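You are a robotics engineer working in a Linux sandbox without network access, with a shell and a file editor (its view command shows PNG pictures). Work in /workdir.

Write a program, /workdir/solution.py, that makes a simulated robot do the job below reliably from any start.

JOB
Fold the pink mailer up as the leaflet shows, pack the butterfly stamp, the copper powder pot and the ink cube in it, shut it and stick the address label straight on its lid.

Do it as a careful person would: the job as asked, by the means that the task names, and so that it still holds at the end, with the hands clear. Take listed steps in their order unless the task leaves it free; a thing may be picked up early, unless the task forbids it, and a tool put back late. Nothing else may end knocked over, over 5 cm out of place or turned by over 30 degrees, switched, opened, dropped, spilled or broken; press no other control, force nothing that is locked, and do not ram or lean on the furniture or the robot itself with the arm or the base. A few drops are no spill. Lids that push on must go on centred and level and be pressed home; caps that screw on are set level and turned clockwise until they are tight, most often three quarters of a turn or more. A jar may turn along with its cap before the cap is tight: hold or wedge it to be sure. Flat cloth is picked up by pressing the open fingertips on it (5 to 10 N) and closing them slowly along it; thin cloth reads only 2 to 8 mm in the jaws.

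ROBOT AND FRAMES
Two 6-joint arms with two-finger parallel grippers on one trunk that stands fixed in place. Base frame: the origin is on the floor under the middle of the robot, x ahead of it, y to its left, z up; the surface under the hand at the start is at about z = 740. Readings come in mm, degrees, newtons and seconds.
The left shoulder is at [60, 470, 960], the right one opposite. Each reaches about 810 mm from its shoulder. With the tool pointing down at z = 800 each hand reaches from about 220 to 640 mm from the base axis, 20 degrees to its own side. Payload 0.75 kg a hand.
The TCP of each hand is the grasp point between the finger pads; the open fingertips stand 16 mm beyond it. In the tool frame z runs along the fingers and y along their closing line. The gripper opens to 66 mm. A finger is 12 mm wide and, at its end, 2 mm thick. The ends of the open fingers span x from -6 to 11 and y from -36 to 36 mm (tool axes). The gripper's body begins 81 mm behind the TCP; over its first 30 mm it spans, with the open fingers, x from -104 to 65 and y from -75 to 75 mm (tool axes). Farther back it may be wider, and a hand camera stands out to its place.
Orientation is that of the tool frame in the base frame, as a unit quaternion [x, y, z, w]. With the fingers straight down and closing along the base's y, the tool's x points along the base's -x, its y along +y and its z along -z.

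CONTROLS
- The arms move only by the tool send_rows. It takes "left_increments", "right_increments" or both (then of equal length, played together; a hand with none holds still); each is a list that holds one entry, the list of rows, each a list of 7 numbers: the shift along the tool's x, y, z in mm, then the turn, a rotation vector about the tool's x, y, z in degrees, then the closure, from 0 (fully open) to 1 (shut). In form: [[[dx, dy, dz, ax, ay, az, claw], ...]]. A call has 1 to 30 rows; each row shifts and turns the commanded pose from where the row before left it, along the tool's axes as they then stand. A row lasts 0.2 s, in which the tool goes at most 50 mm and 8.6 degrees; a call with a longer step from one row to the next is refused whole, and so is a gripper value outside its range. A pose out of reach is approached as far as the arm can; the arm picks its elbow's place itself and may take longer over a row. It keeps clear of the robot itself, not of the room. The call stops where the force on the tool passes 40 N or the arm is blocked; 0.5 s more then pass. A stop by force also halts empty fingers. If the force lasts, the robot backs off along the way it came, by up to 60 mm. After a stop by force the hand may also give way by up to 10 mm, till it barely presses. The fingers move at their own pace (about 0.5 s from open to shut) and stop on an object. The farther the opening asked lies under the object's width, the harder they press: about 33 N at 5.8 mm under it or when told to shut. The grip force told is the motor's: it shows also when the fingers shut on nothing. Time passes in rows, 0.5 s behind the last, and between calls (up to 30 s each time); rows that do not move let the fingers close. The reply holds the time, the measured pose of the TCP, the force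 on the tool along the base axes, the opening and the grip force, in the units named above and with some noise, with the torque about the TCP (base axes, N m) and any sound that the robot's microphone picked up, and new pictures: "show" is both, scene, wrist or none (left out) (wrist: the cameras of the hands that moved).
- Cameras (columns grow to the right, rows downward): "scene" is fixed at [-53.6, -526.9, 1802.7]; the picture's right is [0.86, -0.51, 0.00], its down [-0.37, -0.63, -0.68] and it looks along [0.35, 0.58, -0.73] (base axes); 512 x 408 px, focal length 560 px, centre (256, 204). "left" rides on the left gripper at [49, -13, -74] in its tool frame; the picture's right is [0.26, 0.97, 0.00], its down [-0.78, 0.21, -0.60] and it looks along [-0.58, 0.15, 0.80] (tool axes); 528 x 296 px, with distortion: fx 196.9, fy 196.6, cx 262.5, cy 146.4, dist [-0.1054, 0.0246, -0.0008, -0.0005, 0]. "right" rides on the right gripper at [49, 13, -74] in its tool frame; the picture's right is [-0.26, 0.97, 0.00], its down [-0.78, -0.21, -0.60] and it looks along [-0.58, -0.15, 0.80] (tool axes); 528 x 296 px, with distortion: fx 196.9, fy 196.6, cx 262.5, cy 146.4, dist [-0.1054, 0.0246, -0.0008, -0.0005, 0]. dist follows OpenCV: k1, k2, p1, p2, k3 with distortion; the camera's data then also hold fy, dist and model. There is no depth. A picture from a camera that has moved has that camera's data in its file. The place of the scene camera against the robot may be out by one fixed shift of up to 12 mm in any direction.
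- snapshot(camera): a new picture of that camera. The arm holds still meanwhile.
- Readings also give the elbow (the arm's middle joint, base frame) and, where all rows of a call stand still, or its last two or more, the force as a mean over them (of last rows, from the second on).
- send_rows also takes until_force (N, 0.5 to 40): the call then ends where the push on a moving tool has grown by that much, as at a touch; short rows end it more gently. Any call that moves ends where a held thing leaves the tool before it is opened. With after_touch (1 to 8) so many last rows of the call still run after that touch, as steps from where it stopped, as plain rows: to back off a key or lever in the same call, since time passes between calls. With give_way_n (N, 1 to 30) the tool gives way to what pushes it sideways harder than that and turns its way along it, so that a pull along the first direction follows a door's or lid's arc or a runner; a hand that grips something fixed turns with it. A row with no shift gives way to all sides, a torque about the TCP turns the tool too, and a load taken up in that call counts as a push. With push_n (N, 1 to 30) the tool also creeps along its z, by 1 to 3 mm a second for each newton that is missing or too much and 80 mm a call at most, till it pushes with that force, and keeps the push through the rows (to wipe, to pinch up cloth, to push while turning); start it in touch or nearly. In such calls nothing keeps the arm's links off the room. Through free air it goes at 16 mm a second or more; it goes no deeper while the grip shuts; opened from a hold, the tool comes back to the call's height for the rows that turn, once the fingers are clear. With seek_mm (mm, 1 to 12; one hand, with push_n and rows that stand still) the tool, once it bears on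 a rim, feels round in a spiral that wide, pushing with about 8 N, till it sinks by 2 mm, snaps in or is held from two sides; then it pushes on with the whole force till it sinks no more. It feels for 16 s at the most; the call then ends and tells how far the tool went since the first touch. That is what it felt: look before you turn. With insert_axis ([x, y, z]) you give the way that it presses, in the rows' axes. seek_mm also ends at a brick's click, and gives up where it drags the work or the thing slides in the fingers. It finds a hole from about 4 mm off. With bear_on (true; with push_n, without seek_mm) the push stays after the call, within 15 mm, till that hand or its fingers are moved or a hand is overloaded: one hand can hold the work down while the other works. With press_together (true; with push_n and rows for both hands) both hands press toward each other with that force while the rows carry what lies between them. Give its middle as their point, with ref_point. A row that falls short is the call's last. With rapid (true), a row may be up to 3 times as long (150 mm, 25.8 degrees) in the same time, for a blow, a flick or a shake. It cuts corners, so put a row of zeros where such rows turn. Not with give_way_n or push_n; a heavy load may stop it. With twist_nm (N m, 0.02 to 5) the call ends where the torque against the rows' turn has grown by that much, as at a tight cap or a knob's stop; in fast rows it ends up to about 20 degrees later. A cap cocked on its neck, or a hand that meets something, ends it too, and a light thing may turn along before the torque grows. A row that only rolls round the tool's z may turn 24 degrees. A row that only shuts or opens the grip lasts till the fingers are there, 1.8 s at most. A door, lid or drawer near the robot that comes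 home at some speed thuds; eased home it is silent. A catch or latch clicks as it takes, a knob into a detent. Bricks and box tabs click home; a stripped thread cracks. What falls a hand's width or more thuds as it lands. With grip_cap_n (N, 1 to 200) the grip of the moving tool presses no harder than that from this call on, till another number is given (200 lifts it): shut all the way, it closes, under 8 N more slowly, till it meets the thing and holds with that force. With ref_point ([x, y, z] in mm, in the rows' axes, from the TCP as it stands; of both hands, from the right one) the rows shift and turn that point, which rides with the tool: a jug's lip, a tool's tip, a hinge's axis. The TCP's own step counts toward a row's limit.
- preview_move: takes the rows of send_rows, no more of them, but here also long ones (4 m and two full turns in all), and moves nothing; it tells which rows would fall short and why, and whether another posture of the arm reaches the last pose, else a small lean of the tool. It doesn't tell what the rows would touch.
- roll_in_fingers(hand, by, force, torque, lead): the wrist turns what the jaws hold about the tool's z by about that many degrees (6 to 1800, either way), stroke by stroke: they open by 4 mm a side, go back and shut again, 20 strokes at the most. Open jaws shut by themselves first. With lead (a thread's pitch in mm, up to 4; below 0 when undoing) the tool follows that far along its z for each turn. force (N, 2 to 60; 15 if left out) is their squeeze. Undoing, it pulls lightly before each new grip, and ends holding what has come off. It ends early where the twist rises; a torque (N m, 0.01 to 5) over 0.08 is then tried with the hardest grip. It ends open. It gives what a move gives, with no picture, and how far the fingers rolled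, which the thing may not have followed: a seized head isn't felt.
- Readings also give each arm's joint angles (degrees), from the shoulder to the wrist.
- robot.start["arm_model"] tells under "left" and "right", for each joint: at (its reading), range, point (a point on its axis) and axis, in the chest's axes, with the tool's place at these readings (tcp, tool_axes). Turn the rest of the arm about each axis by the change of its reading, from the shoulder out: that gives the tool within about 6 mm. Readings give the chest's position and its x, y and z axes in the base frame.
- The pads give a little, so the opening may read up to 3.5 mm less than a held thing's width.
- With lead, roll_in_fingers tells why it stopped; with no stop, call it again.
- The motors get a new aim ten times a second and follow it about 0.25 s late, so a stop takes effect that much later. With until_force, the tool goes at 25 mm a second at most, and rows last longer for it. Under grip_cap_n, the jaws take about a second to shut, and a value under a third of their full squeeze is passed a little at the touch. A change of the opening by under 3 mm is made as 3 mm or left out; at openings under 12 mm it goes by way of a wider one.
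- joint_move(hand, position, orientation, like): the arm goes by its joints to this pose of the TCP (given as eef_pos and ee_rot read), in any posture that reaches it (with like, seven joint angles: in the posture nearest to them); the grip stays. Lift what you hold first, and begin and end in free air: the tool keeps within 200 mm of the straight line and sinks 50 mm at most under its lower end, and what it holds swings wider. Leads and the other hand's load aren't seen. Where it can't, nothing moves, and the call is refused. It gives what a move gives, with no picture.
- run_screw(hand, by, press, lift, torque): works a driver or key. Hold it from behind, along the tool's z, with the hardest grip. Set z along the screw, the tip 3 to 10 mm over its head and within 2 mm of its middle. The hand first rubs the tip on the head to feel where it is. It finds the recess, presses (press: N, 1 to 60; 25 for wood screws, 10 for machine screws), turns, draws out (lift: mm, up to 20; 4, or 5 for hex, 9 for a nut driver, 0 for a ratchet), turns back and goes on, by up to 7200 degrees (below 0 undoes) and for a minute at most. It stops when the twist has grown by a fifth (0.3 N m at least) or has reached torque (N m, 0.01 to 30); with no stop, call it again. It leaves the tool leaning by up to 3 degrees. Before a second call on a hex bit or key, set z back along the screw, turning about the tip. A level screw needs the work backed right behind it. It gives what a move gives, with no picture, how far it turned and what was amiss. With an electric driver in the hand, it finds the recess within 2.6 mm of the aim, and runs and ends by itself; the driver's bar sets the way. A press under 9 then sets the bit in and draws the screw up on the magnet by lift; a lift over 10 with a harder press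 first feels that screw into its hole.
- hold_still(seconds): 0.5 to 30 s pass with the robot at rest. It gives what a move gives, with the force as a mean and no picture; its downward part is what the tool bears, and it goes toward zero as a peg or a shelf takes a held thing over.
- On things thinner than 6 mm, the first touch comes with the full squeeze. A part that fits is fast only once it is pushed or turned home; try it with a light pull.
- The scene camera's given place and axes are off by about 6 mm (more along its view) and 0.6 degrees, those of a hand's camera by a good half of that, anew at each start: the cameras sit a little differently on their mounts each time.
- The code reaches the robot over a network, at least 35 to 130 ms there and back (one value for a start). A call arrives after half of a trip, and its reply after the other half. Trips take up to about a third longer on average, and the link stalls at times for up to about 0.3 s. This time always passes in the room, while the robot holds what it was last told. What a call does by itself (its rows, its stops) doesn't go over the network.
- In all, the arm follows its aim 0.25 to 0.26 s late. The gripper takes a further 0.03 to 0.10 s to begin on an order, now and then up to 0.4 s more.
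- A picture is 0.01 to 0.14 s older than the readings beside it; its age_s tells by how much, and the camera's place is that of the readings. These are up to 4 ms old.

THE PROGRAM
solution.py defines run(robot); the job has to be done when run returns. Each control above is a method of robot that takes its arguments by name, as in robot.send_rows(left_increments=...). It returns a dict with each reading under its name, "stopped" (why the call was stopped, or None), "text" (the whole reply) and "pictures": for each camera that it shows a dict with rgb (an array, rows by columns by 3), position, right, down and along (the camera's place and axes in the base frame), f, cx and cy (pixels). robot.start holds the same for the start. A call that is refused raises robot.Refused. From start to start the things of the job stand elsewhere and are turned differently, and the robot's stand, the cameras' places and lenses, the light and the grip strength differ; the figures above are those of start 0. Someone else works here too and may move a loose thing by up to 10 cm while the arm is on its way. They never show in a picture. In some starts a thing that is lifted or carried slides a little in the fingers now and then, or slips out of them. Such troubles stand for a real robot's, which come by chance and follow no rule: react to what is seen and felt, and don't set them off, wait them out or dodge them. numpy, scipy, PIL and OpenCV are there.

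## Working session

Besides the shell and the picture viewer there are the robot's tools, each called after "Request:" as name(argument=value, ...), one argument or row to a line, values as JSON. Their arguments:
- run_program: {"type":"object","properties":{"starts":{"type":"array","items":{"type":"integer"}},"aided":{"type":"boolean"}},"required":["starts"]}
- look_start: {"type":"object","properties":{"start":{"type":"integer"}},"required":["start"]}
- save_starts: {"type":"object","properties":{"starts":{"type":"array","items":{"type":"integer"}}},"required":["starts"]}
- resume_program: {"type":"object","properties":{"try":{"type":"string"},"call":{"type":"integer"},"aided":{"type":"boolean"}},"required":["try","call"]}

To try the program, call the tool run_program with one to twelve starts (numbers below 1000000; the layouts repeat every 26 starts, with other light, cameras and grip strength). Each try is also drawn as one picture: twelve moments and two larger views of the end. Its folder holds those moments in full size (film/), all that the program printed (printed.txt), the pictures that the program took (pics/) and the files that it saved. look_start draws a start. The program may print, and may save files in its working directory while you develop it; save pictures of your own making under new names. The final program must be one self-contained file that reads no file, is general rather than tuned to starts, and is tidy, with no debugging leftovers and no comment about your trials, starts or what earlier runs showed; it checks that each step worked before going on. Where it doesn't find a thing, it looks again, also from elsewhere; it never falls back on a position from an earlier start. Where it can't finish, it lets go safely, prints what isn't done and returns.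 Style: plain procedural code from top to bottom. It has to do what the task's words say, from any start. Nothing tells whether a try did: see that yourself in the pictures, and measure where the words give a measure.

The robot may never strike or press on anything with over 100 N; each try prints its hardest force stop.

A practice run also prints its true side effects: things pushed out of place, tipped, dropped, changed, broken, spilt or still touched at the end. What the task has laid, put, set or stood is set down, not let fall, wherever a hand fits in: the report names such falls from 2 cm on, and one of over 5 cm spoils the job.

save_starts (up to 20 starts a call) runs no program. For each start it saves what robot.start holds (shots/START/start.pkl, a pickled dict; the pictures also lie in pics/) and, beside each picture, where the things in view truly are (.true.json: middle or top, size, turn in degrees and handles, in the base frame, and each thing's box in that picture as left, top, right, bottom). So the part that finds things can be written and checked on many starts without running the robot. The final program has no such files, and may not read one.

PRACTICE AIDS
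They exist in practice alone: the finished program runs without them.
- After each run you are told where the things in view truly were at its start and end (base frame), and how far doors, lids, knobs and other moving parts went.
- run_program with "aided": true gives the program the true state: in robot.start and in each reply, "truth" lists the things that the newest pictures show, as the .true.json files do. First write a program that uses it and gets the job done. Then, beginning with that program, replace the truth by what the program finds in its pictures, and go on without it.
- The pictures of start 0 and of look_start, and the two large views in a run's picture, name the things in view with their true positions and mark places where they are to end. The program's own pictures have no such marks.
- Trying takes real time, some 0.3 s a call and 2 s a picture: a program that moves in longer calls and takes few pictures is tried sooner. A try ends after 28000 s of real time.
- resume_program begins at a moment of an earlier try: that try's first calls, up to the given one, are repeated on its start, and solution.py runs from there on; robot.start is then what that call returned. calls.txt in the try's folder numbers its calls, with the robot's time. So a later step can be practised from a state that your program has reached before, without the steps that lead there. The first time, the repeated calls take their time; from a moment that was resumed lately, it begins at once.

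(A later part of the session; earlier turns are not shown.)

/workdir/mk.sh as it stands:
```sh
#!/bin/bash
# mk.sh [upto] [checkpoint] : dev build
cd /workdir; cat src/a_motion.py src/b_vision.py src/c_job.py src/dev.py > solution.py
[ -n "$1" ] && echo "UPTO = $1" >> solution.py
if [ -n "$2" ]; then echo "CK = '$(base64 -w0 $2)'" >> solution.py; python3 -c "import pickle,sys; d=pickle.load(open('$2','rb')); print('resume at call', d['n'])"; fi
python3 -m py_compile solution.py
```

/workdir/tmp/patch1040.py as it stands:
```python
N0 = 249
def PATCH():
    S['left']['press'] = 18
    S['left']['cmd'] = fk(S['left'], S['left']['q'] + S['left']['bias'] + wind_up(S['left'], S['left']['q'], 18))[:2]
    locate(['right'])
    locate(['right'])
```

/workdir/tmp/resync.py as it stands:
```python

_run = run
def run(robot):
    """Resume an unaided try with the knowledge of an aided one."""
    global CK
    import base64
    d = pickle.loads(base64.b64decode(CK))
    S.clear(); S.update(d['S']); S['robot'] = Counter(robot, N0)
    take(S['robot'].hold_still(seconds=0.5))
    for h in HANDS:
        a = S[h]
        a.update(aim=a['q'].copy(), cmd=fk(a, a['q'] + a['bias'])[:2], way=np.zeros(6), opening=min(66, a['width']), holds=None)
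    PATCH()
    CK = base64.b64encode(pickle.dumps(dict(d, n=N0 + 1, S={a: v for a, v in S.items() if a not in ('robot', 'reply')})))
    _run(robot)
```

Request:
resume_program(
  try="100_start1040",
  call=249,
  aided=true,
)

```text
start 1040: the program ran to its end; ended at 681 s after 68 calls; force stops 0; side effects: none; picture: runs/103_start1040/film.png
truly, at the start (base frame, mm): pink mailer middle [328.0, 163.0, 741.0], turned -86.0 degrees; butterfly stamp middle [546.0, 392.0, 752.0], turned 32.0 degrees; pink mailer inside top [332.0, 163.0, 743.0], turned -86.0 degrees; copper powder pot middle [277.0, 418.0, 758.0], turned -10.0 degrees; ink cube middle [353.0, 412.0, 750.0], turned 131.0 degrees; address label middle [466.0, -140.0, 815.0], turned -53.0 degrees; pink mailer right front ear middle [259.0, 51.0, 741.0], turned to -0.0 degrees (shut 90.0, open 0.0); pink mailer right outer wall middle [336.0, 48.0, 741.0], turned to -0.0 degrees (shut 90.0, open 0.0); pink mailer right wall top middle [338.0, 18.0, 741.0], turned to -0.0 degrees (shut 90.0, open 0.0); pink mailer right inner wall middle [340.0, -11.0, 741.0], turned to -0.0 degrees (shut 90.0, open 0.0); pink mailer front wall middle [251.0, 157.0, 741.0], turned to 0.0 degrees (shut 90.0, open 0.0); pink mailer right back ear middle [412.0, 61.0, 741.0], turned to 0.0 degrees (shut 90.0, open 0.0); pink mailer left inner wall middle [316.0, 336.0, 741.0], turned to -0.0 degrees (shut 90.0, open 0.0); pink mailer left wall top middle [318.0, 307.0, 741.0], turned to -0.0 degrees (shut 90.0, open 0.0); pink mailer left outer wall middle [320.0, 278.0, 741.0], turned to -0.0 degrees (shut 90.0, open 0.0); pink mailer back wall middle [406.0, 168.0, 741.0], turned to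 -0.0 degrees (shut 90.0, open 0.0)
truly, at the end (base frame, mm): pink mailer middle [400.0, 135.0, 741.0], turned -90.0 degrees; butterfly stamp middle [546.0, 392.0, 752.0], turned 32.0 degrees; pink mailer inside top [404.0, 135.0, 743.0], turned -90.0 degrees; copper powder pot middle [277.0, 418.0, 758.0], turned -10.0 degrees; ink cube middle [353.0, 412.0, 750.0], turned 131.0 degrees; address label middle [466.0, -140.0, 815.0], turned -53.0 degrees; pink mailer left front ear middle [371.0, 221.0, 767.0], turned to 87.6 degrees (shut 90.0, open 0.0); pink mailer right front ear middle [371.0, 50.0, 767.0], turned to 89.6 degrees (shut 90.0, open 0.0); pink mailer left wall top middle [400.0, 280.0, 742.0], turned to 0.2 degrees (shut 90.0, open 0.0); pink mailer left inner wall middle [400.0, 309.0, 742.0], turned to -0.0 degrees (shut 90.0, open 0.0); pink mailer left outer wall middle [400.0, 250.0, 742.0], turned to 0.3 degrees (shut 90.0, open 0.0); pink mailer left back ear middle [459.0, 220.0, 774.0], turned to 90.5 degrees (shut 90.0, open 0.0); pink mailer right inner wall middle [400.0, -39.0, 742.0], turned to 0.0 degrees (shut 90.0, open 0.0); pink mailer right wall top middle [400.0, -10.0, 742.0], turned to 0.1 degrees (shut 90.0, open 0.0); pink mailer front wall middle [348.0, 135.0, 768.0], turned to 90.0 degrees (shut 90.0, open 0.0); pink mailer right outer wall middle [400.0, 20.0, 742.0], turned to 0.0 degrees (shut 90.0, open 0.0)
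truly, parts that move: pink mailer right front ear turns from 90 (shut) to 0 (open) degrees: -0 at the start, -0 to 89.7 on the way, 89.6 at the end; pink mailer right outer wall turns from 90 (shut) to 0 (open) degrees: -0 at the start, -0 to 0.2 on the way, 0 at the end; pink mailer right wall top turns from 90 (shut) to 0 (open) degrees: -0 at the start, -0 to 0.1 on the way, 0.1 at the end; pink mailer right inner wall turns from 90 (shut) to 0 (open) degrees: -0 at the start, -0 to -0 on the way, 0 at the end; pink mailer front wall turns from 90 (shut) to 0 (open) degrees: 0 at the start, 0 to 92.6 on the way, 90 at the end; pink mailer right back ear turns from 90 (shut) to 0 (open) degrees: 0 at the start, 0 to 90.9 on the way, 90.8 at the end; pink mailer left inner wall turns from 90 (shut) to 0 (open) degrees: -0 at the start, -0 to -0 on the way, -0 at the end; pink mailer left wall top turns from 90 (shut) to 0 (open) degrees: -0 at the start, -0 to 0.2 on the way, 0.2 at the end
ended after step 12, call 315, 156 s real
```

```bash
cd /workdir && cut -c1-150 runs/103_start1040/notes.txt; ./mk.sh 12 runs/101_start1040/ck_10.pkl && cat tmp/resync.py tmp/patch1040.py >> solution.py && python3 -m py_compile solution.py
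```

```text
 251 [381. 134. -83.] F=79 Rfe=90 B=35 Lfe=-34 Lbe=91 Rbe=91 | moved [-7.  2.  4.] err [-1. -0. -0.] B~35 F~87  | 
 252 [381. 134. -83.] F=79 Rfe=90 B=35 Lfe=-34 Lbe=91 Rbe=91 | moved [-0.  0.  0.] err [-1. -0.  0.] B~35 F~88  | 
 250 == 11 fold the left front ear
 259 [383. 119. -83.] F=79 Rfe=90 B=35 Rbe=91 Lfe=-33 Lbe=91 | moved [-7. 14.  0.] err [ 0.   0.  -0.2] B~35 F~79  | fold_front_ear:1689
 267 [382. 119. -83.] F=79 Rfe=90 B=35 Rbe=91 Lfe=-33 Lbe=91 | moved [-8. 14.  0.] err [ 0.  -1.  -0.1] B~35 F~79  | fold_front_ear:1689
 274 [382. 119. -83.] F=79 Rfe=90 B=35 Rbe=91 Lfe=-33 Lbe=90 | moved [-8. 14.  0.] err [ 0.  -1.  -0.1] B~35 F~79  | fold_front_ear:1689
 280 [383. 119. -83.] F=79 Rfe=90 B=34 Rbe=91 Lfe=-33 Lbe=90 | moved [ 1.  1. -0.] err [0.  0.  0.1] B~35 F~79  | fold_front_ear:1689
 282 [382. 119. -83.] F=79 Rfe=90 B=34 Rbe=91 Lfe=-33 Lbe=90 | moved [-1. -0.  0.] err [-0.  -0.  -0.1] B~35 F~79  | fold_front_ear:1691
 293 [382. 119. -83.] F=79 Rfe=90 Lfe=88 B=34 Rbe=91 Lbe=90 | moved [-0. -0. -0.] err [-0.   0.  -0.1] B~35 F~79  | fold_front_ear:1698
 293 == 12 set the mailer square
 297 [382. 119. -82.] Lfe=88 Rfe=90 Lbe=90 F=79 B=35 | moved [-0.  0.  0.] err [-0.   1.   0.1] B~34 F~80  | square_up:1707
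 315 [401. 137. -90.] Lfe=88 Rfe=90 Lbe=90 F=90 B=34 | moved [ 1. -3.  0.] err [-0.   0.   0.1] B~35 F~89  | square_up:1714
resume at call 260
```

Request:
resume_program(
  try="100_start1040",
  call=249,
  aided=true,
)

```text
start 1040: the program ran to its end; ended at 640 s after 46 calls; force stops 0; side effects: none; picture: runs/104_start1040/film.png
truly, at the start (base frame, mm): pink mailer middle [328.0, 163.0, 741.0], turned -86.0 degrees; butterfly stamp middle [546.0, 392.0, 752.0], turned 32.0 degrees; pink mailer inside top [332.0, 163.0, 743.0], turned -86.0 degrees; copper powder pot middle [277.0, 418.0, 758.0], turned -10.0 degrees; ink cube middle [353.0, 412.0, 750.0], turned 131.0 degrees; address label middle [466.0, -140.0, 815.0], turned -53.0 degrees; pink mailer right front ear middle [259.0, 51.0, 741.0], turned to -0.0 degrees (shut 90.0, open 0.0); pink mailer right outer wall middle [336.0, 48.0, 741.0], turned to -0.0 degrees (shut 90.0, open 0.0); pink mailer right wall top middle [338.0, 18.0, 741.0], turned to -0.0 degrees (shut 90.0, open 0.0); pink mailer right inner wall middle [340.0, -11.0, 741.0], turned to -0.0 degrees (shut 90.0, open 0.0); pink mailer front wall middle [251.0, 157.0, 741.0], turned to 0.0 degrees (shut 90.0, open 0.0); pink mailer right back ear middle [412.0, 61.0, 741.0], turned to 0.0 degrees (shut 90.0, open 0.0); pink mailer left inner wall middle [316.0, 336.0, 741.0], turned to -0.0 degrees (shut 90.0, open 0.0); pink mailer left wall top middle [318.0, 307.0, 741.0], turned to -0.0 degrees (shut 90.0, open 0.0); pink mailer left outer wall middle [320.0, 278.0, 741.0], turned to -0.0 degrees (shut 90.0, open 0.0); pink mailer back wall middle [406.0, 168.0, 741.0], turned to -0.0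 degrees (shut 90.0, open 0.0)
truly, at the end (base frame, mm): pink mailer middle [402.0, 134.0, 741.0], turned -90.0 degrees; butterfly stamp middle [546.0, 392.0, 752.0], turned 32.0 degrees; pink mailer inside top [406.0, 134.0, 743.0], turned -90.0 degrees; copper powder pot middle [277.0, 418.0, 758.0], turned -10.0 degrees; ink cube middle [353.0, 412.0, 750.0], turned 131.0 degrees; address label middle [466.0, -140.0, 815.0], turned -53.0 degrees; pink mailer left front ear middle [373.0, 220.0, 767.0], turned to 87.0 degrees (shut 90.0, open 0.0); pink mailer right front ear middle [373.0, 49.0, 767.0], turned to 89.6 degrees (shut 90.0, open 0.0); pink mailer left wall top middle [402.0, 279.0, 742.0], turned to 0.2 degrees (shut 90.0, open 0.0); pink mailer left inner wall middle [402.0, 308.0, 742.0], turned to -0.0 degrees (shut 90.0, open 0.0); pink mailer left outer wall middle [402.0, 249.0, 742.0], turned to 0.3 degrees (shut 90.0, open 0.0); pink mailer left back ear middle [462.0, 219.0, 774.0], turned to 90.5 degrees (shut 90.0, open 0.0); pink mailer right inner wall middle [402.0, -39.0, 742.0], turned to -0.0 degrees (shut 90.0, open 0.0); pink mailer right wall top middle [402.0, -10.0, 742.0], turned to 0.1 degrees (shut 90.0, open 0.0); pink mailer front wall middle [350.0, 134.0, 768.0], turned to 89.8 degrees (shut 90.0, open 0.0); pink mailer right outer wall middle [402.0, 19.0, 742.0], turned to 0.0 degrees (shut 90.0, open 0.0)
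truly, parts that move: pink mailer right front ear turns from 90 (shut) to 0 (open) degrees: -0 at the start, -0 to 89.7 on the way, 89.6 at the end; pink mailer right outer wall turns from 90 (shut) to 0 (open) degrees: -0 at the start, -0 to 0.2 on the way, 0 at the end; pink mailer right wall top turns from 90 (shut) to 0 (open) degrees: -0 at the start, -0 to 0.1 on the way, 0.1 at the end; pink mailer right inner wall turns from 90 (shut) to 0 (open) degrees: -0 at the start, -0 to -0 on the way, -0 at the end; pink mailer front wall turns from 90 (shut) to 0 (open) degrees: 0 at the start, 0 to 92.6 on the way, 89.8 at the end; pink mailer right back ear turns from 90 (shut) to 0 (open) degrees: 0 at the start, 0 to 90.9 on the way, 90.8 at the end; pink mailer left inner wall turns from 90 (shut) to 0 (open) degrees: -0 at the start, -0 to -0 on the way, -0 at the end; pink mailer left wall top turns from 90 (shut) to 0 (open) degrees: -0 at the start, -0 to 0.2 on the way, 0.2 at the end
ended after step 12, call 293, 98 s real
```

```bash
cd /workdir && cut -c1-150 runs/104_start1040/notes.txt | tail -7; cat src/b_vision.py
```

```text
 250 == 11 fold the left front ear
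 260 [383. 119. -83.] F=79 Rfe=90 B=35 Rbe=91 Lfe=-33 Lbe=91 | moved [-2.  4.  0.] err [-0.  -0.  -0.1] B~35 F~79  | fold_front_ear:1689
 262 [382. 119. -83.] F=79 Rfe=90 B=35 Rbe=91 Lfe=-33 Lbe=91 | moved [-0. -0. -0.] err [-1.  -0.  -0.2] B~35 F~79  | fold_front_ear:1691
 272 [382. 119. -83.] F=80 Rfe=90 Lfe=87 B=35 Rbe=91 Lbe=90 | moved [0. 0. 0.] err [ 1.  -0.  -0.2] B~35 F~80  | fold_front_ear:1698
 272 == 12 set the mailer square
 276 [383. 121. -83.] Lfe=87 Rfe=90 Lbe=90 F=80 B=35 | moved [1. 1. 0.] err [ 0.   0.  -0.1] B~34 F~82  | square_up:1707
 293 [403. 137. -90.] Lfe=87 Rfe=90 Lbe=90 F=90 B=34 | moved [ 3. -3.  0.] err [-0.  1.  0.] B~35 F~88  | square_up:1714
# ---------------------------------------------------------------- the shape of the mailer

def edge_points(outline, step):
    """Points about `step` apart along an open run of corners, and the outline's normal at each."""
    points, normals = [], []
    for a, b in zip(outline, outline[1:]):
        length = np.linalg.norm(b - a)
        n = max(1, int(length / step))
        points += [a + (b - a) * (i + 0.5) / n for i in range(n)]
        normals += [[(a - b)[1] / length, (b - a)[0] / length]] * n
    return np.array(points), np.array(normals)


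def blank_outline():
    """The corners (u, v) of the flat blank, from the middle of the tuck flap round and back to it."""
    lid = [(0, 252.7), (54, 252.7), (62.2, 249.6), (68, 244.6), (71.6, 238.2), (73.1, 231), (73.2, 205.9),
           (78.2, 205.9), (78.2, 198.9), (121.8, 183.7), (121.8, 150.1), (113.9, 136.4), (105.7, 124.9),
           (97.5, 116.4), (88, 109.7), (79, 106.7), (79, 105.3)]
    side = [(86, 105.3), (86, 103.3), (108.5, 101.5), (133.2, 87.2), (133.2, 58.6), (129.6, 54.4), (130, 53.2),
            (142.9, 53.2), (142.9, 49.5), (200.3, 46.2), (200.3, 9.2), (203.1, 7.2)]
    notch = [(11, -105.3), (9.5, -99.6), (5.5, -95.6), (0, -94.1)]
    half = lid + side + [(u, -v) for u, v in side[::-1]] + notch
    return np.array(half + [(-u, v) for u, v in half[-2::-1]], float)


def make_panels():
    """Each panel: its parent, a point on its crease, the direction it lies in, and its outline on the flat blank."""
    def both(half):
        return half + [(-u, v) for u, v in half[::-1]]

    front = [(84.8, -51.5), (86, -105.3), (11, -105.3), (9.5, -99.6), (5.5, -95.6), (1, -94.1)]
    tuck = [(73.2, 204.7), (73.1, 231), (71.6, 238.2), (68, 244.6), (62.2, 249.6), (54, 252.7)]
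    ear = [(84.8, 53.4), (129.6, 54.4), (133.2, 58.6), (133.2, 87.2), (108.5, 101.5), (84.8, 103.3)]
    outer = [(88.2, -53.2), (142.2, -53.2), (142.2, 53.2), (88.2, 53.2)]
    top = [(141.25, -49.5), (148.1, -49.2), (148.1, 49.2), (141.25, 49.5)]
    inner = [(148.1, -49.2), (200.3, -46.2), (200.3, -9.2), (203.1, -7.2), (203.1, 7.2), (200.3, 9.2), (200.3, 46.2),
             (148.1, 49.2)]
    wing = [(76.8, 106.3), (88, 109.7), (97.5, 116.4), (105.7, 124.9), (113.9, 136.4), (121.8, 150.1), (121.8, 183.7),
            (76.8, 199.4)]
    panels = {'base': (None, (0, 51.5), (0, -1), both([(88.2, -51.5), (88.2, 51.5)])),
              'front': ('base', (0, -51.5), (0, -1), both(front)),
              'back': ('base', (0, 51.5), (0, 1), both([(84.8, 51.5), (86, 105.0)])),
              'lid': ('back', (0, 104.6), (0, 1), both([(78.6, 104.6), (78.2, 205.4)])),
              'tuck': ('lid', (0, 204.7), (0, 1), both(tuck))}
    for h, s in SIDE.items():
        for name, parent, crease, outline in (('front ear', 'front', 84.8, [(u, -v) for u, v in ear]),
                                              ('back ear', 'back', 84.8, ear),
                                              ('outer', 'base', 88.2, outer),
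                                              ('top', h + ' outer', 141.25, top),
                                              ('inner', h + ' top', 148.1, inner),
                                              ('wing', 'lid', 76.8, wing)):
            panels[h + ' ' + name] = (parent, (s * crease, 0), (s, 0), [(s * u, v) for u, v in outline])
    return panels


def panel_edge(outline):
    """Points (u, v, 0) all round a panel."""
    return np.pad(edge_points(np.array(outline + outline[:1], float), 3)[0], ((0, 0), (0, 1)))


def panel_masks(outline):
    """A panel on the flat blank, one pixel a millimetre with u = v = 0 at (210, 110), softened for each coarseness."""
    fine = np.zeros((370 * 8, 420 * 8), np.uint8)
    cv2.fillPoly(fine, [np.int32(np.round((np.array(outline) + [210.5, 110.5]) * 8 - 0.5))], 255)
    mask = cv2.resize(fine, (420, 370), interpolation=cv2.INTER_AREA).astype(np.float32) / 255
    return {k: cv2.GaussianBlur(mask, (0, 0), 0.8 * k) for k in (1, 2, 4)}


RIM, RIM_NORMAL = edge_points(blank_outline(), 0.5)
RIM_TREE = cKDTree(RIM)
PANELS = make_panels()
PANEL_EDGE = {name: panel_edge(panel[3]) for name, panel in PANELS.items()}
PANEL_MASKS = {name: panel_masks(panel[3]) for name, panel in PANELS.items()}
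INDEX = {name: 3 + i for i, name in enumerate(PANELS)}  # the mailer's parameters: x, y, yaw and its creases' angles


def panel_frames(fold, place):
    """For each panel the turn and shift that take its flat (u, v, 0) to the base frame."""
    frames = {None: (Rz(place[2]), np.array([place[0], place[1], TABLE + CARD / 2]))}
    for name, (parent, crease, out, _) in PANELS.items():
        R, t = frames[parent]
        Q = rotv(np.radians(fold.get(name, 0.0)) * np.array([out[1], -out[0], 0]))
        c = np.array([crease[0], crease[1], 0])
        frames[name] = R @ Q, t + R @ (c - Q @ c)
    del frames[None]
    return frames


def card_points(fold, place):
    """Points along the edges of all panels, in the base frame."""
    return np.vstack([PANEL_EDGE[name][::6] @ R.T + t for name, (R, t) in panel_frames(fold, place).items()])


# ---------------------------------------------------------------- cameras and colours

def view(h):
    """A new, white-balanced picture of a hand's camera, with the arm's joint angles and the camera's seat."""
    pic = dict(S['robot'].snapshot(camera=h)['pictures'][h])
    c, C = np.array(pic['position'], float), square(np.array([pic['right'], pic['down'], pic['along']]).T)
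    p, R = S[h]['read']
    pic.update(hand=h, q=S[h]['q'].copy(), seat=(R.T @ (c - p), R.T @ C),
               rgb=np.uint8(np.minimum(np.array(pic['rgb']) * S[h]['gain'] + 0.5, 255)))
    return pic


def camera(pic, zero=None, mount=None):
    """Place and axes of a picture's camera, corrected by the joints' zeros and the error of its mount."""
    arm = S[pic['hand']]
    zero = arm['zero'] if zero is None else zero
    mount = arm['mount'] if mount is None else mount
    p, R = fk(arm, pic['q'] + zero)[:2]
    return p + R @ (pic['seat'][0] + mount[:3]), R @ rotv(mount[3:]) @ pic['seat'][1]


def project(pic, P):
    """The pixels of points given in the camera's frame."""
    k1, k2, p1, p2, _ = pic['dist']
    z = np.maximum(P[..., 2], 1e-3)
    x, y = P[..., 0] / z, P[..., 1] / z
    r2 = np.minimum(x * x + y * y, 6)
    k = 1 + k1 * r2 + k2 * r2 * r2
    x, y = x * k + 2 * p1 * x * y + p2 * (r2 + 2 * x * x), y * k + p1 * (r2 + 2 * y * y) + 2 * p2 * x * y
    return np.stack([pic['f'] * x + pic['cx'], pic['fy'] * y + pic['cy']], -1)


def rays(pic, uv):
    """The rays of pixels in the camera's frame."""
    k1, k2, p1, p2, _ = pic['dist']
    uv = np.asarray(uv, float).reshape(-1, 2)
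    x = xd = (uv[:, 0] - pic['cx']) / pic['f']
    y = yd = (uv[:, 1] - pic['cy']) / pic['fy']
    for _ in range(20):
        r2 = x * x + y * y
        k = 1 + k1 * r2 + k2 * r2 * r2
        x, y = (xd - 2 * p1 * x * y - p2 * (r2 + 2 * x * x)) / k, (yd - p1 * (r2 + 2 * y * y) - 2 * p2 * x * y) / k
    return np.stack([x, y, np.ones_like(x)], -1)


def blurred(image, sigma):
    return cv2.GaussianBlur(image.astype(np.float32), (0, 0), sigma)


def shrunk(image, k):
    return cv2.resize(image, None, fx=1 / k, fy=1 / k, interpolation=cv2.INTER_AREA)


def without_specks(mask):
    return cv2.morphologyEx(mask.astype(np.uint8), cv2.MORPH_OPEN, np.ones((3, 3)))


def lit(rgb, share):
    """Where a picture has more than a share of the brightness of its light parts."""
    brightness = blurred(rgb.max(-1), 0.7)
    return brightness > share * np.percentile(brightness, 85)


def colours(rgb):
    """How pink and how red each pixel is, whatever its brightness."""
    L = np.log(blurred(rgb, 0.7) + 6)
    return L[..., 2] + 0.6 * L[..., 0] - 1.6 * L[..., 1], L[..., 0] - L[..., 1]


def dark_mask(rgb):
    """Where a picture shows the robot or something else that is dark and colourless."""
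    return without_specks(~lit(rgb, 0.42) & (colours(rgb)[1] < 0.25) | ~lit(rgb, 0.25))


def card_colour(rgb):
    """The pinkness of the card in a picture that shows much of the flat blank."""
    pinkness = colours(rgb)[0][lit(rgb, 0.42)]
    return np.median(pinkness[pinkness > np.percentile(pinkness, 97) - 0.15])


def white_balance(rgb):
    """The gains that give the card its hue in a picture that shows much of the flat blank."""
    colour = np.median(rgb[lit(rgb, 0.42) & (np.abs(colours(rgb)[0] - card_colour(rgb)) < 0.07)], axis=0)
    return CARD_HUE * colour[1] / colour


def card_share(rgb, level):
    """How much of each pixel is pink card; along its edges by the mix of the colours on either side."""
    mix = blurred(rgb.astype(np.float32) @ np.float32([0.45, -1.45, 1]), 0.6)
    pinkness, redness = colours(rgb)
    pink = without_specks((pinkness > level - 0.14) & (redness > 0.1) & lit(rgb, 0.25))
    core, near = cv2.erode(pink, np.ones((3, 3))), cv2.dilate(pink, np.ones((7, 7)))
    rest = 1 - np.maximum(near, cv2.dilate(dark_mask(rgb), np.ones((5, 5))))
    high, low = [blurred(mix * w, 4) / (blurred(w, 4) + 1e-6) for w in (core, rest)]
    share = np.clip((mix - low) / np.maximum(high - low, 4), 0, 1) * near
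    return np.maximum(share, cv2.erode(pink, np.ones((5, 5))))


# ---------------------------------------------------------------- finding the mailer

def read_card(pic):
    """A picture at coarseness 1, 2 and 4, with each pixel's ray, weight and weighted share of card."""
    card = card_share(pic['rgb'], S[pic['hand']]['pink'])
    weight = 1 - cv2.dilate(dark_mask(pic['rgb']), np.ones((5, 5))).astype(np.float32)
    rows, columns = card.shape
    D = rays(pic, np.mgrid[:columns, :rows].T + 0.5).reshape(rows, columns, 3).astype(np.float32)
    return {k: dict(pic, k=k, pose=camera(pic), rays=shrunk(D, k), weight=shrunk(weight, k),
                    card=shrunk(card * weight, k)) for k in (1, 2, 4)}


def draw_mailer(pic, frames):
    """The share of card that each pixel would show."""
    c, C = pic['pose']
    card = np.zeros_like(pic['card'])
    for name, (R, t) in frames.items():
        uv = project(pic, (PANEL_EDGE[name][::4] @ R.T + t - c) @ C) / pic['k']
        (x0, y0), (x1, y1) = np.maximum([uv.min(0) - 4, uv.max(0) + 5], 0).astype(int)
        box, eye = np.s_[y0:y1, x0:x1], (R.T @ (c - t)).astype(np.float32)
        if card[box].size and abs(eye[2]) > CARD:
            D = cv2.transform(pic['rays'][box], R.T @ C)
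            depth = -eye[2] / (D[..., 2] + 1e-9)
            u, v = eye[0] + 210 + depth * D[..., 0], eye[1] + 110 + depth * D[..., 1]
            card[box] += (depth > 0) * cv2.remap(PANEL_MASKS[name][pic['k']], u, v, cv2.INTER_LINEAR)
    return np.minimum(card, 1)


def unlike(views, x, k, blur=0.8):
    """Pixel by pixel, how the mailer with place and angles x differs from the pictures."""
    frames = panel_frames(dict(zip(PANELS, x[3:])), x[:3])
    differences = [draw_mailer(v[k], frames) * v[k]['weight'] - v[k]['card'] for v in views]
    return k * np.concatenate([blurred(d, blur).ravel() for d in differences])


def confirmed(views, x):
    """The share of the mailer's outline that the pictures fill with card."""
    frames = panel_frames(dict(zip(PANELS, x[3:])), x[:3])
    drawn = [draw_mailer(v[2], frames) for v in views]
    filled, visible = [sum(np.sum(d * v[2][part]) for d, v in zip(drawn, views)) for part in ('card', 'weight')]
    return filled / (visible + 30)


def believed(creases=()):
    """The mailer's place and angles as last known, and how far each may be out."""
    return (np.r_[S['place'], [S['fold'][name] for name in PANELS]],
            np.r_[15, 15, 6, [15 if name in creases else 2 for name in PANELS]])


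def cost(r, x, prior):
    """The pixels' differences r, weighed against how far x lies from what is expected."""
    return r @ r + TRUST * np.log1p(((x - prior[0]) / prior[1]) ** 2).sum()


def scan(views, x, prior, i, grid):
    """The best of x and of its variants that have the values of a grid from index i on."""
    options = [x] + [np.r_[x[:i], values, x[i + np.size(values):]] for values in grid]
    return min(options, key=lambda y: cost(unlike(views, y, 4), y, prior))


def refine(views, x, prior, free, k, rounds, blur=0.8):
    """Damped Gauss-Newton steps on some of the parameters, each drawn toward what is expected of it."""
    r = unlike(views, x, k, blur)
    for _ in range(rounds):
        J = np.array([unlike(views, x + k * e, k, blur) - unlike(views, x - k * e, k, blur)
                      for e in np.eye(len(x))[free]]) / (2 * k)
        pull = (TRUST / (prior[1] ** 2 + (x - prior[0]) ** 2))[free]
        step = np.zeros(len(x))
        step[free] = -np.linalg.solve(J @ J.T + np.diag(pull + 0.02), J @ r + pull * (x - prior[0])[free])
        options = [(r, x)] + [(unlike(views, x + f * step, k, blur), x + f * step) for f in (0.4, 1, 2)]
        r, better = min(options, key=lambda option: cost(*option, prior))
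        x, change = better, np.abs(better - x).max()
        if change < 0.25 * k:
            break
    return x


def fit_place(views, x, prior, reach=100):
    """Try places within a reach, then turns, and refine the best."""
    x = scan(views, x, prior, 0, x[:2] + reach * np.mgrid[-1:1:9j, -1:1:9j].reshape(2, -1).T)
    x = scan(views, x, prior, 2, x[2] + np.arange(-40, 41, 8))
    return refine(views, x, prior, [0, 1, 2], 4, 8, 1.5)


def fit_creases(views, x, prior, creases):
    """Try each crease at all angles; the three of a side go together."""
    for name in creases:
        grid = np.arange(0, 31, 5) if name == 'base' else np.arange(-40, 131, 8)
        if name.endswith('outer'):
            grid = [(a, min(0.7 * b, 90), max(0.3 * b, b - 90)) for a in range(0, 91, 10) for b in range(0, 181, 20)]
        if not name.endswith(('top', 'inner')):
            x = scan(views, x, prior, INDEX[name], grid)
    return x


def fit_mailer(views, creases):
    """The parameters of the mailer that explain the pictures best; the creases named may have moved far."""
    prior = believed(creases)
    refolded = fit_creases(views, prior[0], prior, creases)
    guesses = [prior[0], refolded] if np.any(refolded != prior[0]) else [prior[0]]
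    options = [fit_creases(views, fit_place(views, x, prior), prior, creases) for x in guesses]
    x = min(options, key=lambda y: cost(unlike(views, y, 4), y, prior))
    free = [0, 1, 2] + [INDEX[name] for name in PANELS if name in creases or name not in S['latched'] + ['base']]
    for k, rounds in ((4, 4), (2, 3), (1, 2)):
        x = refine(views, x, prior, free, k, rounds)
    return x


def locate(hands):
    """Measure the mailer's place and the creases that are being worked on with the cameras of some hands."""
    views = [read_card(view(h)) for h in hands]
    creases = S['creases']
    if S['fold']['back'] > 20 and not (S['latched'] or 'base' in creases or any(S[h]['press'] for h in HANDS)):
        creases = ['base'] + creases  # the lid's weight may rock a base up that nothing holds down
    x = fit_mailer(views, creases)
    if confirmed(views, x) < 0.6:
        return False
    S['place'] = np.r_[x[:2], wrap(x[2])]
    S['fold'].update({name: x[INDEX[name]] for name in creases})
    S['fold']['base'] = max(S['fold']['base'], 0)
    return True


def find_blank():
    """Find the flat blank anywhere in front of the robot."""
    for h in HANDS:
        S[h]['gain'] = S[h]['gain'] * white_balance(view(h)['rgb'])
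    pics = [view(h) for h in HANDS]
    for pic in pics:
        S[pic['hand']]['pink'] = card_colour(pic['rgb'])
    views, prior = [read_card(pic) for pic in pics], believed()
    x = scan(views, prior[0], prior, 0, np.mgrid[240:561:40, -200:241:40, -180:180:20].reshape(3, -1).T)
    x = fit_place(views, x, prior, 40)
    if confirmed(views, x) < 0.6:
        return False
    S['place'] = np.r_[x[:2], wrap(x[2])]
    return True


# ---------------------------------------------------------------- calibrating on the flat blank

def pink_edge(rgb, level):
    """Pixels on the outline of the card."""
    big = cv2.resize(card_share(rgb, level), None, fx=4, fy=4, interpolation=cv2.INTER_LINEAR) > 0.5
    lines = cv2.findContours(big.astype(np.uint8), cv2.RETR_EXTERNAL, cv2.CHAIN_APPROX_NONE)[0]
    uv = (np.vstack([[[0, 0]]] + [c[:, 0] for c in lines if cv2.contourArea(c) > 1000])[::8] + 0.5) / 4
    clear = cv2.erode(1 - dark_mask(rgb), np.ones((9, 9)), borderValue=0)
    return uv[clear[uv[:, 1].astype(int), uv[:, 0].astype(int)] > 0]


def fit_camera(pic, place):
    """The camera's pose from the outline of the flat blank, its information matrix, and how many pixels agree."""
    (c, C), edge = camera(pic), rays(pic, pink_edge(pic['rgb'], S[pic['hand']]['pink']))

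    def on_blank(x):
        """The (u, v) of the outline's pixels, and how wide each is there, for a camera moved by x."""
        eye, D = c + x[:3], edge @ (rotv(x[3:]) @ C).T
        depth = (TABLE + CARD - eye[2]) / np.minimum(D[:, 2], -1e-2)
        P = (eye + D * depth[:, None] - [place[0], place[1], 0]) @ Rz(place[2])
        return P[:, :2], depth * np.linalg.norm(edge, axis=1) / pic['f']

    x, pull = np.zeros(6), np.diag([15.0 ** -2] * 3 + [0.08 ** -2] * 3)
    for scale in (14, 12, 10, 8, 6, 4, 3, 2, 2, 1.5, 1, 1, 1, 1):
        P, pixel = on_blank(x)
        d, j = RIM_TREE.query(P)
        r = ((P - RIM[j]) * RIM_NORMAL[j]).sum(1) / pixel
        J = np.stack([((on_blank(x + e)[0] - P) * RIM_NORMAL[j]).sum(1) / pixel / e.max()
                      for e in np.diag([1e-2] * 3 + [1e-4] * 3)], 1)
        w = 1 / (1 + (d / pixel / scale) ** 2) ** 2 / scale ** 2 / 2
        H = J.T @ (J * w[:, None])
        x -= np.linalg.solve(H + pull, J.T @ (w * r) + pull @ x)
    return c + x[:3], rotv(x[3:]) @ C, H, int(np.sum(d / pixel < 1))


def calibrate(pics):
    """Find the joints' zeros, the cameras' mounts and the blank's place from pictures of the flat blank."""
    seen, prior = [], believed()
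    for h in HANDS:
        S[h]['pink'] = np.median([card_colour(pic['rgb']) for pic in pics if pic['hand'] == h])
    for pic in pics:
        place = fit_place([read_card(pic)], prior[0], prior, 60)[:3]
        c, C, H, count = fit_camera(pic, place)
        noise = np.linalg.inv(H + 1e-6 * np.eye(6)) + np.diag([0.6 ** 2] * 3 + [0.003 ** 2] * 3)
        if count > 80:
            seen.append((pic, c - np.r_[place[:2], 0], C, place[2], np.linalg.cholesky(np.linalg.inv(noise)).T))
    if any(sum(pic['hand'] == h for pic, *_ in seen) < 4 for h in HANDS):
        return False
    of_arm = np.r_[np.radians([1, 0.6, 0.6, 2.5, 2.5, 2.5]), [4] * 3, np.radians([0.3] * 3)]
    spread = np.r_[of_arm, of_arm, 40, 40, 8]

    def misfit(x):
        x, out = x * spread, [x]
        place = S['place'] + x[24:]
        for pic, c, C, yaw, L in seen:
            k, Y = 12 * HANDS.index(pic['hand']), Rz(place[2] - yaw)
            c1, C1 = camera(pic, x[k:k + 6], x[k + 6:k + 12])
            out.append(L @ np.r_[c1 - Y @ c - np.r_[place[:2], 0], logr(C1 @ (Y @ C).T)])
        return np.concatenate(out)

    fit = least_squares(misfit, np.zeros(27), loss='soft_l1', f_scale=2.0)
    S['chi'] = np.sqrt(2 * fit.cost / len(fit.fun)), len(seen)
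    if fit.cost > 2 * len(fit.fun):
        return False
    x = fit.x * spread
    for k, h in enumerate(HANDS):
        S[h]['zero'], S[h]['mount'] = x[12 * k:12 * k + 6], x[12 * k + 6:12 * k + 12]
    S['place'] += x[24:]
    return True


# ---------------------------------------------------------------- finding the other things

def patch(x0, x1, y0, y1):
    return [(x0, y0), (x1, y0), (x1, y1), (x0, y1)]


def ring(radius):
    return [(radius * cos(a), radius * sin(a)) for a in range(0, 360, 10)]


WOOD, SHADE, INK = (160, 125, 78), (105, 62, 72), (45, 42, 38)
BUTTERFLY = [(1, 1), (7, 12.5), (12, 15.5), (17, 16.3), (20.5, 12.5), (19.5, 6.5), (15.2, 0), (16.4, -7), (15, -13.3),
             (9.7, -16.3), (4.5, -13), (1, -4), (5, -12.3), (9.7, -14.5), (13.3, -12), (14.4, -6.7), (13.3, 0),
             (17.5, 7), (18.5, 12), (16.3, 14.4), (12, 14.3), (7.3, 11.8)]
# each thing from above: the radius that is compared, the grounds it may lie on, and its coloured shapes
LOOKS = {STAMP: (22, (WOOD, SHADE), [((190, 162, 110), patch(-25, 25, -20, 20)), ((145, 122, 84), ring(8)),
                                     (INK, patch(-1.4, 1.4, -7, 5)), (INK, BUTTERFLY),
                                     (INK, [(-x, y) for x, y in BUTTERFLY])]),
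         POT: (28, (WOOD, SHADE), [((55, 55, 56), ring(22))]),
         CUBE: (26, (WOOD, SHADE), [((190, 186, 176), patch(-18, 18, -3, 18)), ((95, 93, 88), patch(-14, 14, 3, 11)),
                                    ((80, 120, 165), patch(-18, 18, -18, -3))]),
         LABEL: (58, ((60, 62, 66), (215, 145, 160)),
                 [((225, 225, 222), patch(-35, 35, -45, 45)), ((150, 150, 150), patch(-30, 28, 31, 40)),
                  ((195, 195, 193), patch(-30, 10, -7, 25)), ((125, 125, 125), patch(-24, 24, -35, -18))])}
SURE = {STAMP: 0.42, POT: 0.58, CUBE: 0.48, LABEL: 0.66}  # the likeness from which a thing counts as found


def tones(rgb):
    """Brightness and two colour differences, on a logarithmic scale."""
    return np.log(rgb.astype(np.float32) + 15) @ np.float32([[0.2, 2, 0], [0.6, -2, -1.2], [0.2, 0, 1.2]])


def pattern(name, ground, yaw, step):
    """The tones of a thing on a ground, less their mean, with pixels `step` mm wide, and the disc that they fill."""
    radius, _, shapes = LOOKS[name]
    n = radius // step
    rgb = np.full((8 * n, 8 * n, 3), ground, np.uint8)
    for colour, outline in shapes:
        corners = np.array(outline) @ Rz(yaw)[:2, :2].T * 4 / step + 4 * n - 0.5
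        cv2.fillPoly(rgb, [np.int32(np.round(corners))], colour)
    T = tones(cv2.GaussianBlur(shrunk(rgb, 4), (0, 0), 0.8))
    disc = (np.hypot(*np.mgrid[-n:n, -n:n] + 0.5) < n).astype(np.float32)
    return (T - T[disc > 0].mean(0)) * disc[..., None], disc


def from_above(pic, middle, yaw, half):
    """The level plane round a point as the picture shows it, one pixel a millimetre."""
    c, C = camera(pic)
    P = middle + np.pad(np.mgrid[-half:half, -half:half].T + 0.5, ((0, 0), (0, 0), (0, 1))) @ Rz(yaw).T
    uv = np.float32(project(pic, (P - c) @ C) - 0.5)
    return cv2.remap(pic['rgb'], uv, None, cv2.INTER_LINEAR, borderMode=cv2.BORDER_REPLICATE)


def likeness(product, variance, T):
    """The correlation of a pattern with an image; faint contrast counts for less."""
    return product / np.sqrt((np.maximum(variance, 0) + 0.1 * np.sum(T ** 2)) * np.sum(T ** 2))


def in_sight(pic, middle, half):
    """Which points of a level grid, 2 mm fine, a picture shows from steeply above."""
    c, C = camera(pic)
    D = middle - c + np.pad(np.mgrid[-half:half + 1:2, -half:half + 1:2].T, ((0, 0), (0, 0), (0, 1)))
    uv, size = project(pic, D @ C), np.array(pic['rgb'].shape[1::-1])
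    return (np.hypot(D[..., 0], D[..., 1]) < -1.4 * D[..., 2]) & (uv > 10).all(-1) & (uv < size - 10).all(-1)


def match(pic, name, middle, half):
    """How well a thing's top is matched in a picture within `half` of a point, and its middle and turn there."""
    radius, grounds, _ = LOOKS[name]
    image, shown = tones(shrunk(from_above(pic, middle, 0, half + radius), 2)), in_sight(pic, middle, half)
    disc = pattern(name, grounds[0], 0, 2)[1]
    total = sum(cv2.matchTemplate(image[..., i], disc, cv2.TM_CCORR) ** 2 for i in range(3))
    variance = cv2.matchTemplate((image ** 2).sum(-1), disc, cv2.TM_CCORR) - total / disc.sum()
    options = []
    for ground in grounds:
        for yaw in range(0, 1 if name == POT else 360, 12):
            T = pattern(name, ground, yaw, 2)[0]
            scores = shown * likeness(cv2.matchTemplate(image, T, cv2.TM_CCORR), variance, T)
            _, value, _, corner = cv2.minMaxLoc(scores)
            options.append((value, corner, yaw, ground))
    value, corner, yaw, ground = max(options)
    T, disc = pattern(name, ground, 0, 1)

    def mismatch(x):
        seen = tones(from_above(pic, np.r_[x[:2], middle[2]], x[2], radius))[disc > 0]
        return -likeness(np.sum(seen * T[disc > 0]), np.sum((seen - seen.mean(0)) ** 2), T)

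    x = np.r_[middle[:2] + 2 * np.array(corner) - half, yaw]
    fit = minimize(mismatch, x, method='Nelder-Mead',
                   options=dict(initial_simplex=x + np.eye(4, 3) * [2, 2, 6], xatol=0.1, fatol=1e-3))
    return min(-fit.fun, value + 0.2), np.r_[fit.x[:2], middle[2]], fit.x[2]


def spot(name, h, top=None):
    """Look for a thing round a point, by default where it was last seen."""
    score, *seen = match(view(h), name, S['seen'][name][0] if top is None else top, 110)
    if score > SURE[name]:
        S['seen'][name] = tuple(seen)
    return score > SURE[name]
```

```bash
cd /workdir && cat mkfinal.py; python3 mkfinal.py && python3 tmp/lint.py | grep -v "unused local"; diff solution.py tmp/solution_099.py
```

```text
import re
parts = [open('/workdir/src/%s.py' % n).read().strip('\n') for n in ('a_motion', 'b_vision', 'c_job')]
text = '\n\n\n'.join(parts) + '\n'
text = ''.join(l for l in text.splitlines(True) if not re.match(r"\s*(probe\(|S\['(chi|reply)'\] =)", l))
open('/workdir/solution.py', 'w').write(text)
compile(text, 'solution.py', 'exec')
print(len(text.splitlines()), 'lines; longest', max(map(len, text.splitlines())))
2140 lines; longest 120
undefined []
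unused ['panel_edge', 'panel_masks', 'run']
dups []
keys ['carrying', 'clicked', 'creases', 'ear', 'far', 'fold', 'goals', 'heel', 'latched', 'left', 'near', 'packed', 'place', 'robot', 'seen']
[]
blank runs 0 tight defs ['rotv', 'take', 'edge_points', 'view', 'read_card', 'pink_edge', 'patch', 'at', 'needs', 'park', 'survey', 'fold_back_ear', 'place_tray', 'label_key', 'steps']
37,40c37,39
< # each thing as boxes (middle, half size) about the middle of its top; the tray's are about the middle of its base.
< # They reach far into the table, so that an overlap with the flat card is measured sideways.
< SHAPES = {name: [(-100 * UP, np.r_[item['size'][:2] / 2, 100])] for name, item in ITEMS.items()}
< SHAPES[LABEL] = [((0, 40, -96), (63, 58, 100)), ((0, -29, -2), (36, 17, 3))]
---
> # each thing as boxes (middle, half size) about the middle of its top; the tray's are about the middle of its base
> SHAPES = {name: [(-item['size'] * UP / 2, item['size'] / 2)] for name, item in ITEMS.items()}
> SHAPES[LABEL] = [((0, 40, -36), (63, 58, 40)), ((0, -29, -2), (36, 17, 3))]
1294,1297c1293
<     if not in_place(stage, 180, 25):
<         raise Failed('the mailer does not follow the fingers')
<     pin(h, u, v, R, None, force)  # it stops only a little short of its place: work on it there
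<     look()
---
>     raise Failed('the mailer does not follow the fingers')
```

```bash
cd /workdir && cp solution.py tmp/solution_105.py && cp -r src tmp/src_105 && cat tmp/ends.py
```

```text
import sys, glob, os
from PIL import Image, ImageDraw
runs = sys.argv[1:]
W, H = 528, 296
sheet = Image.new('RGB', (3 * W, H * len(runs)))
for r, run in enumerate(runs):
    pics = sorted(glob.glob('runs/%s/pics/*.png' % run))
    right = [p for p in pics if p.endswith('right.png')]
    left = [p for p in pics if p.endswith('left.png')]
    # a picture of the packed tray: the left camera's last picture before the wings
    chosen = [left[-9], left[-5], right[-1]]
    for c, p in enumerate(chosen):
        im = Image.open(p).convert('RGB')
        ImageDraw.Draw(im).text((4, 4), run + ' ' + os.path.basename(p), fill=(255, 255, 0))
        sheet.paste(im, (c * W, r * H))
sheet.save('tmp/ends.png')
```

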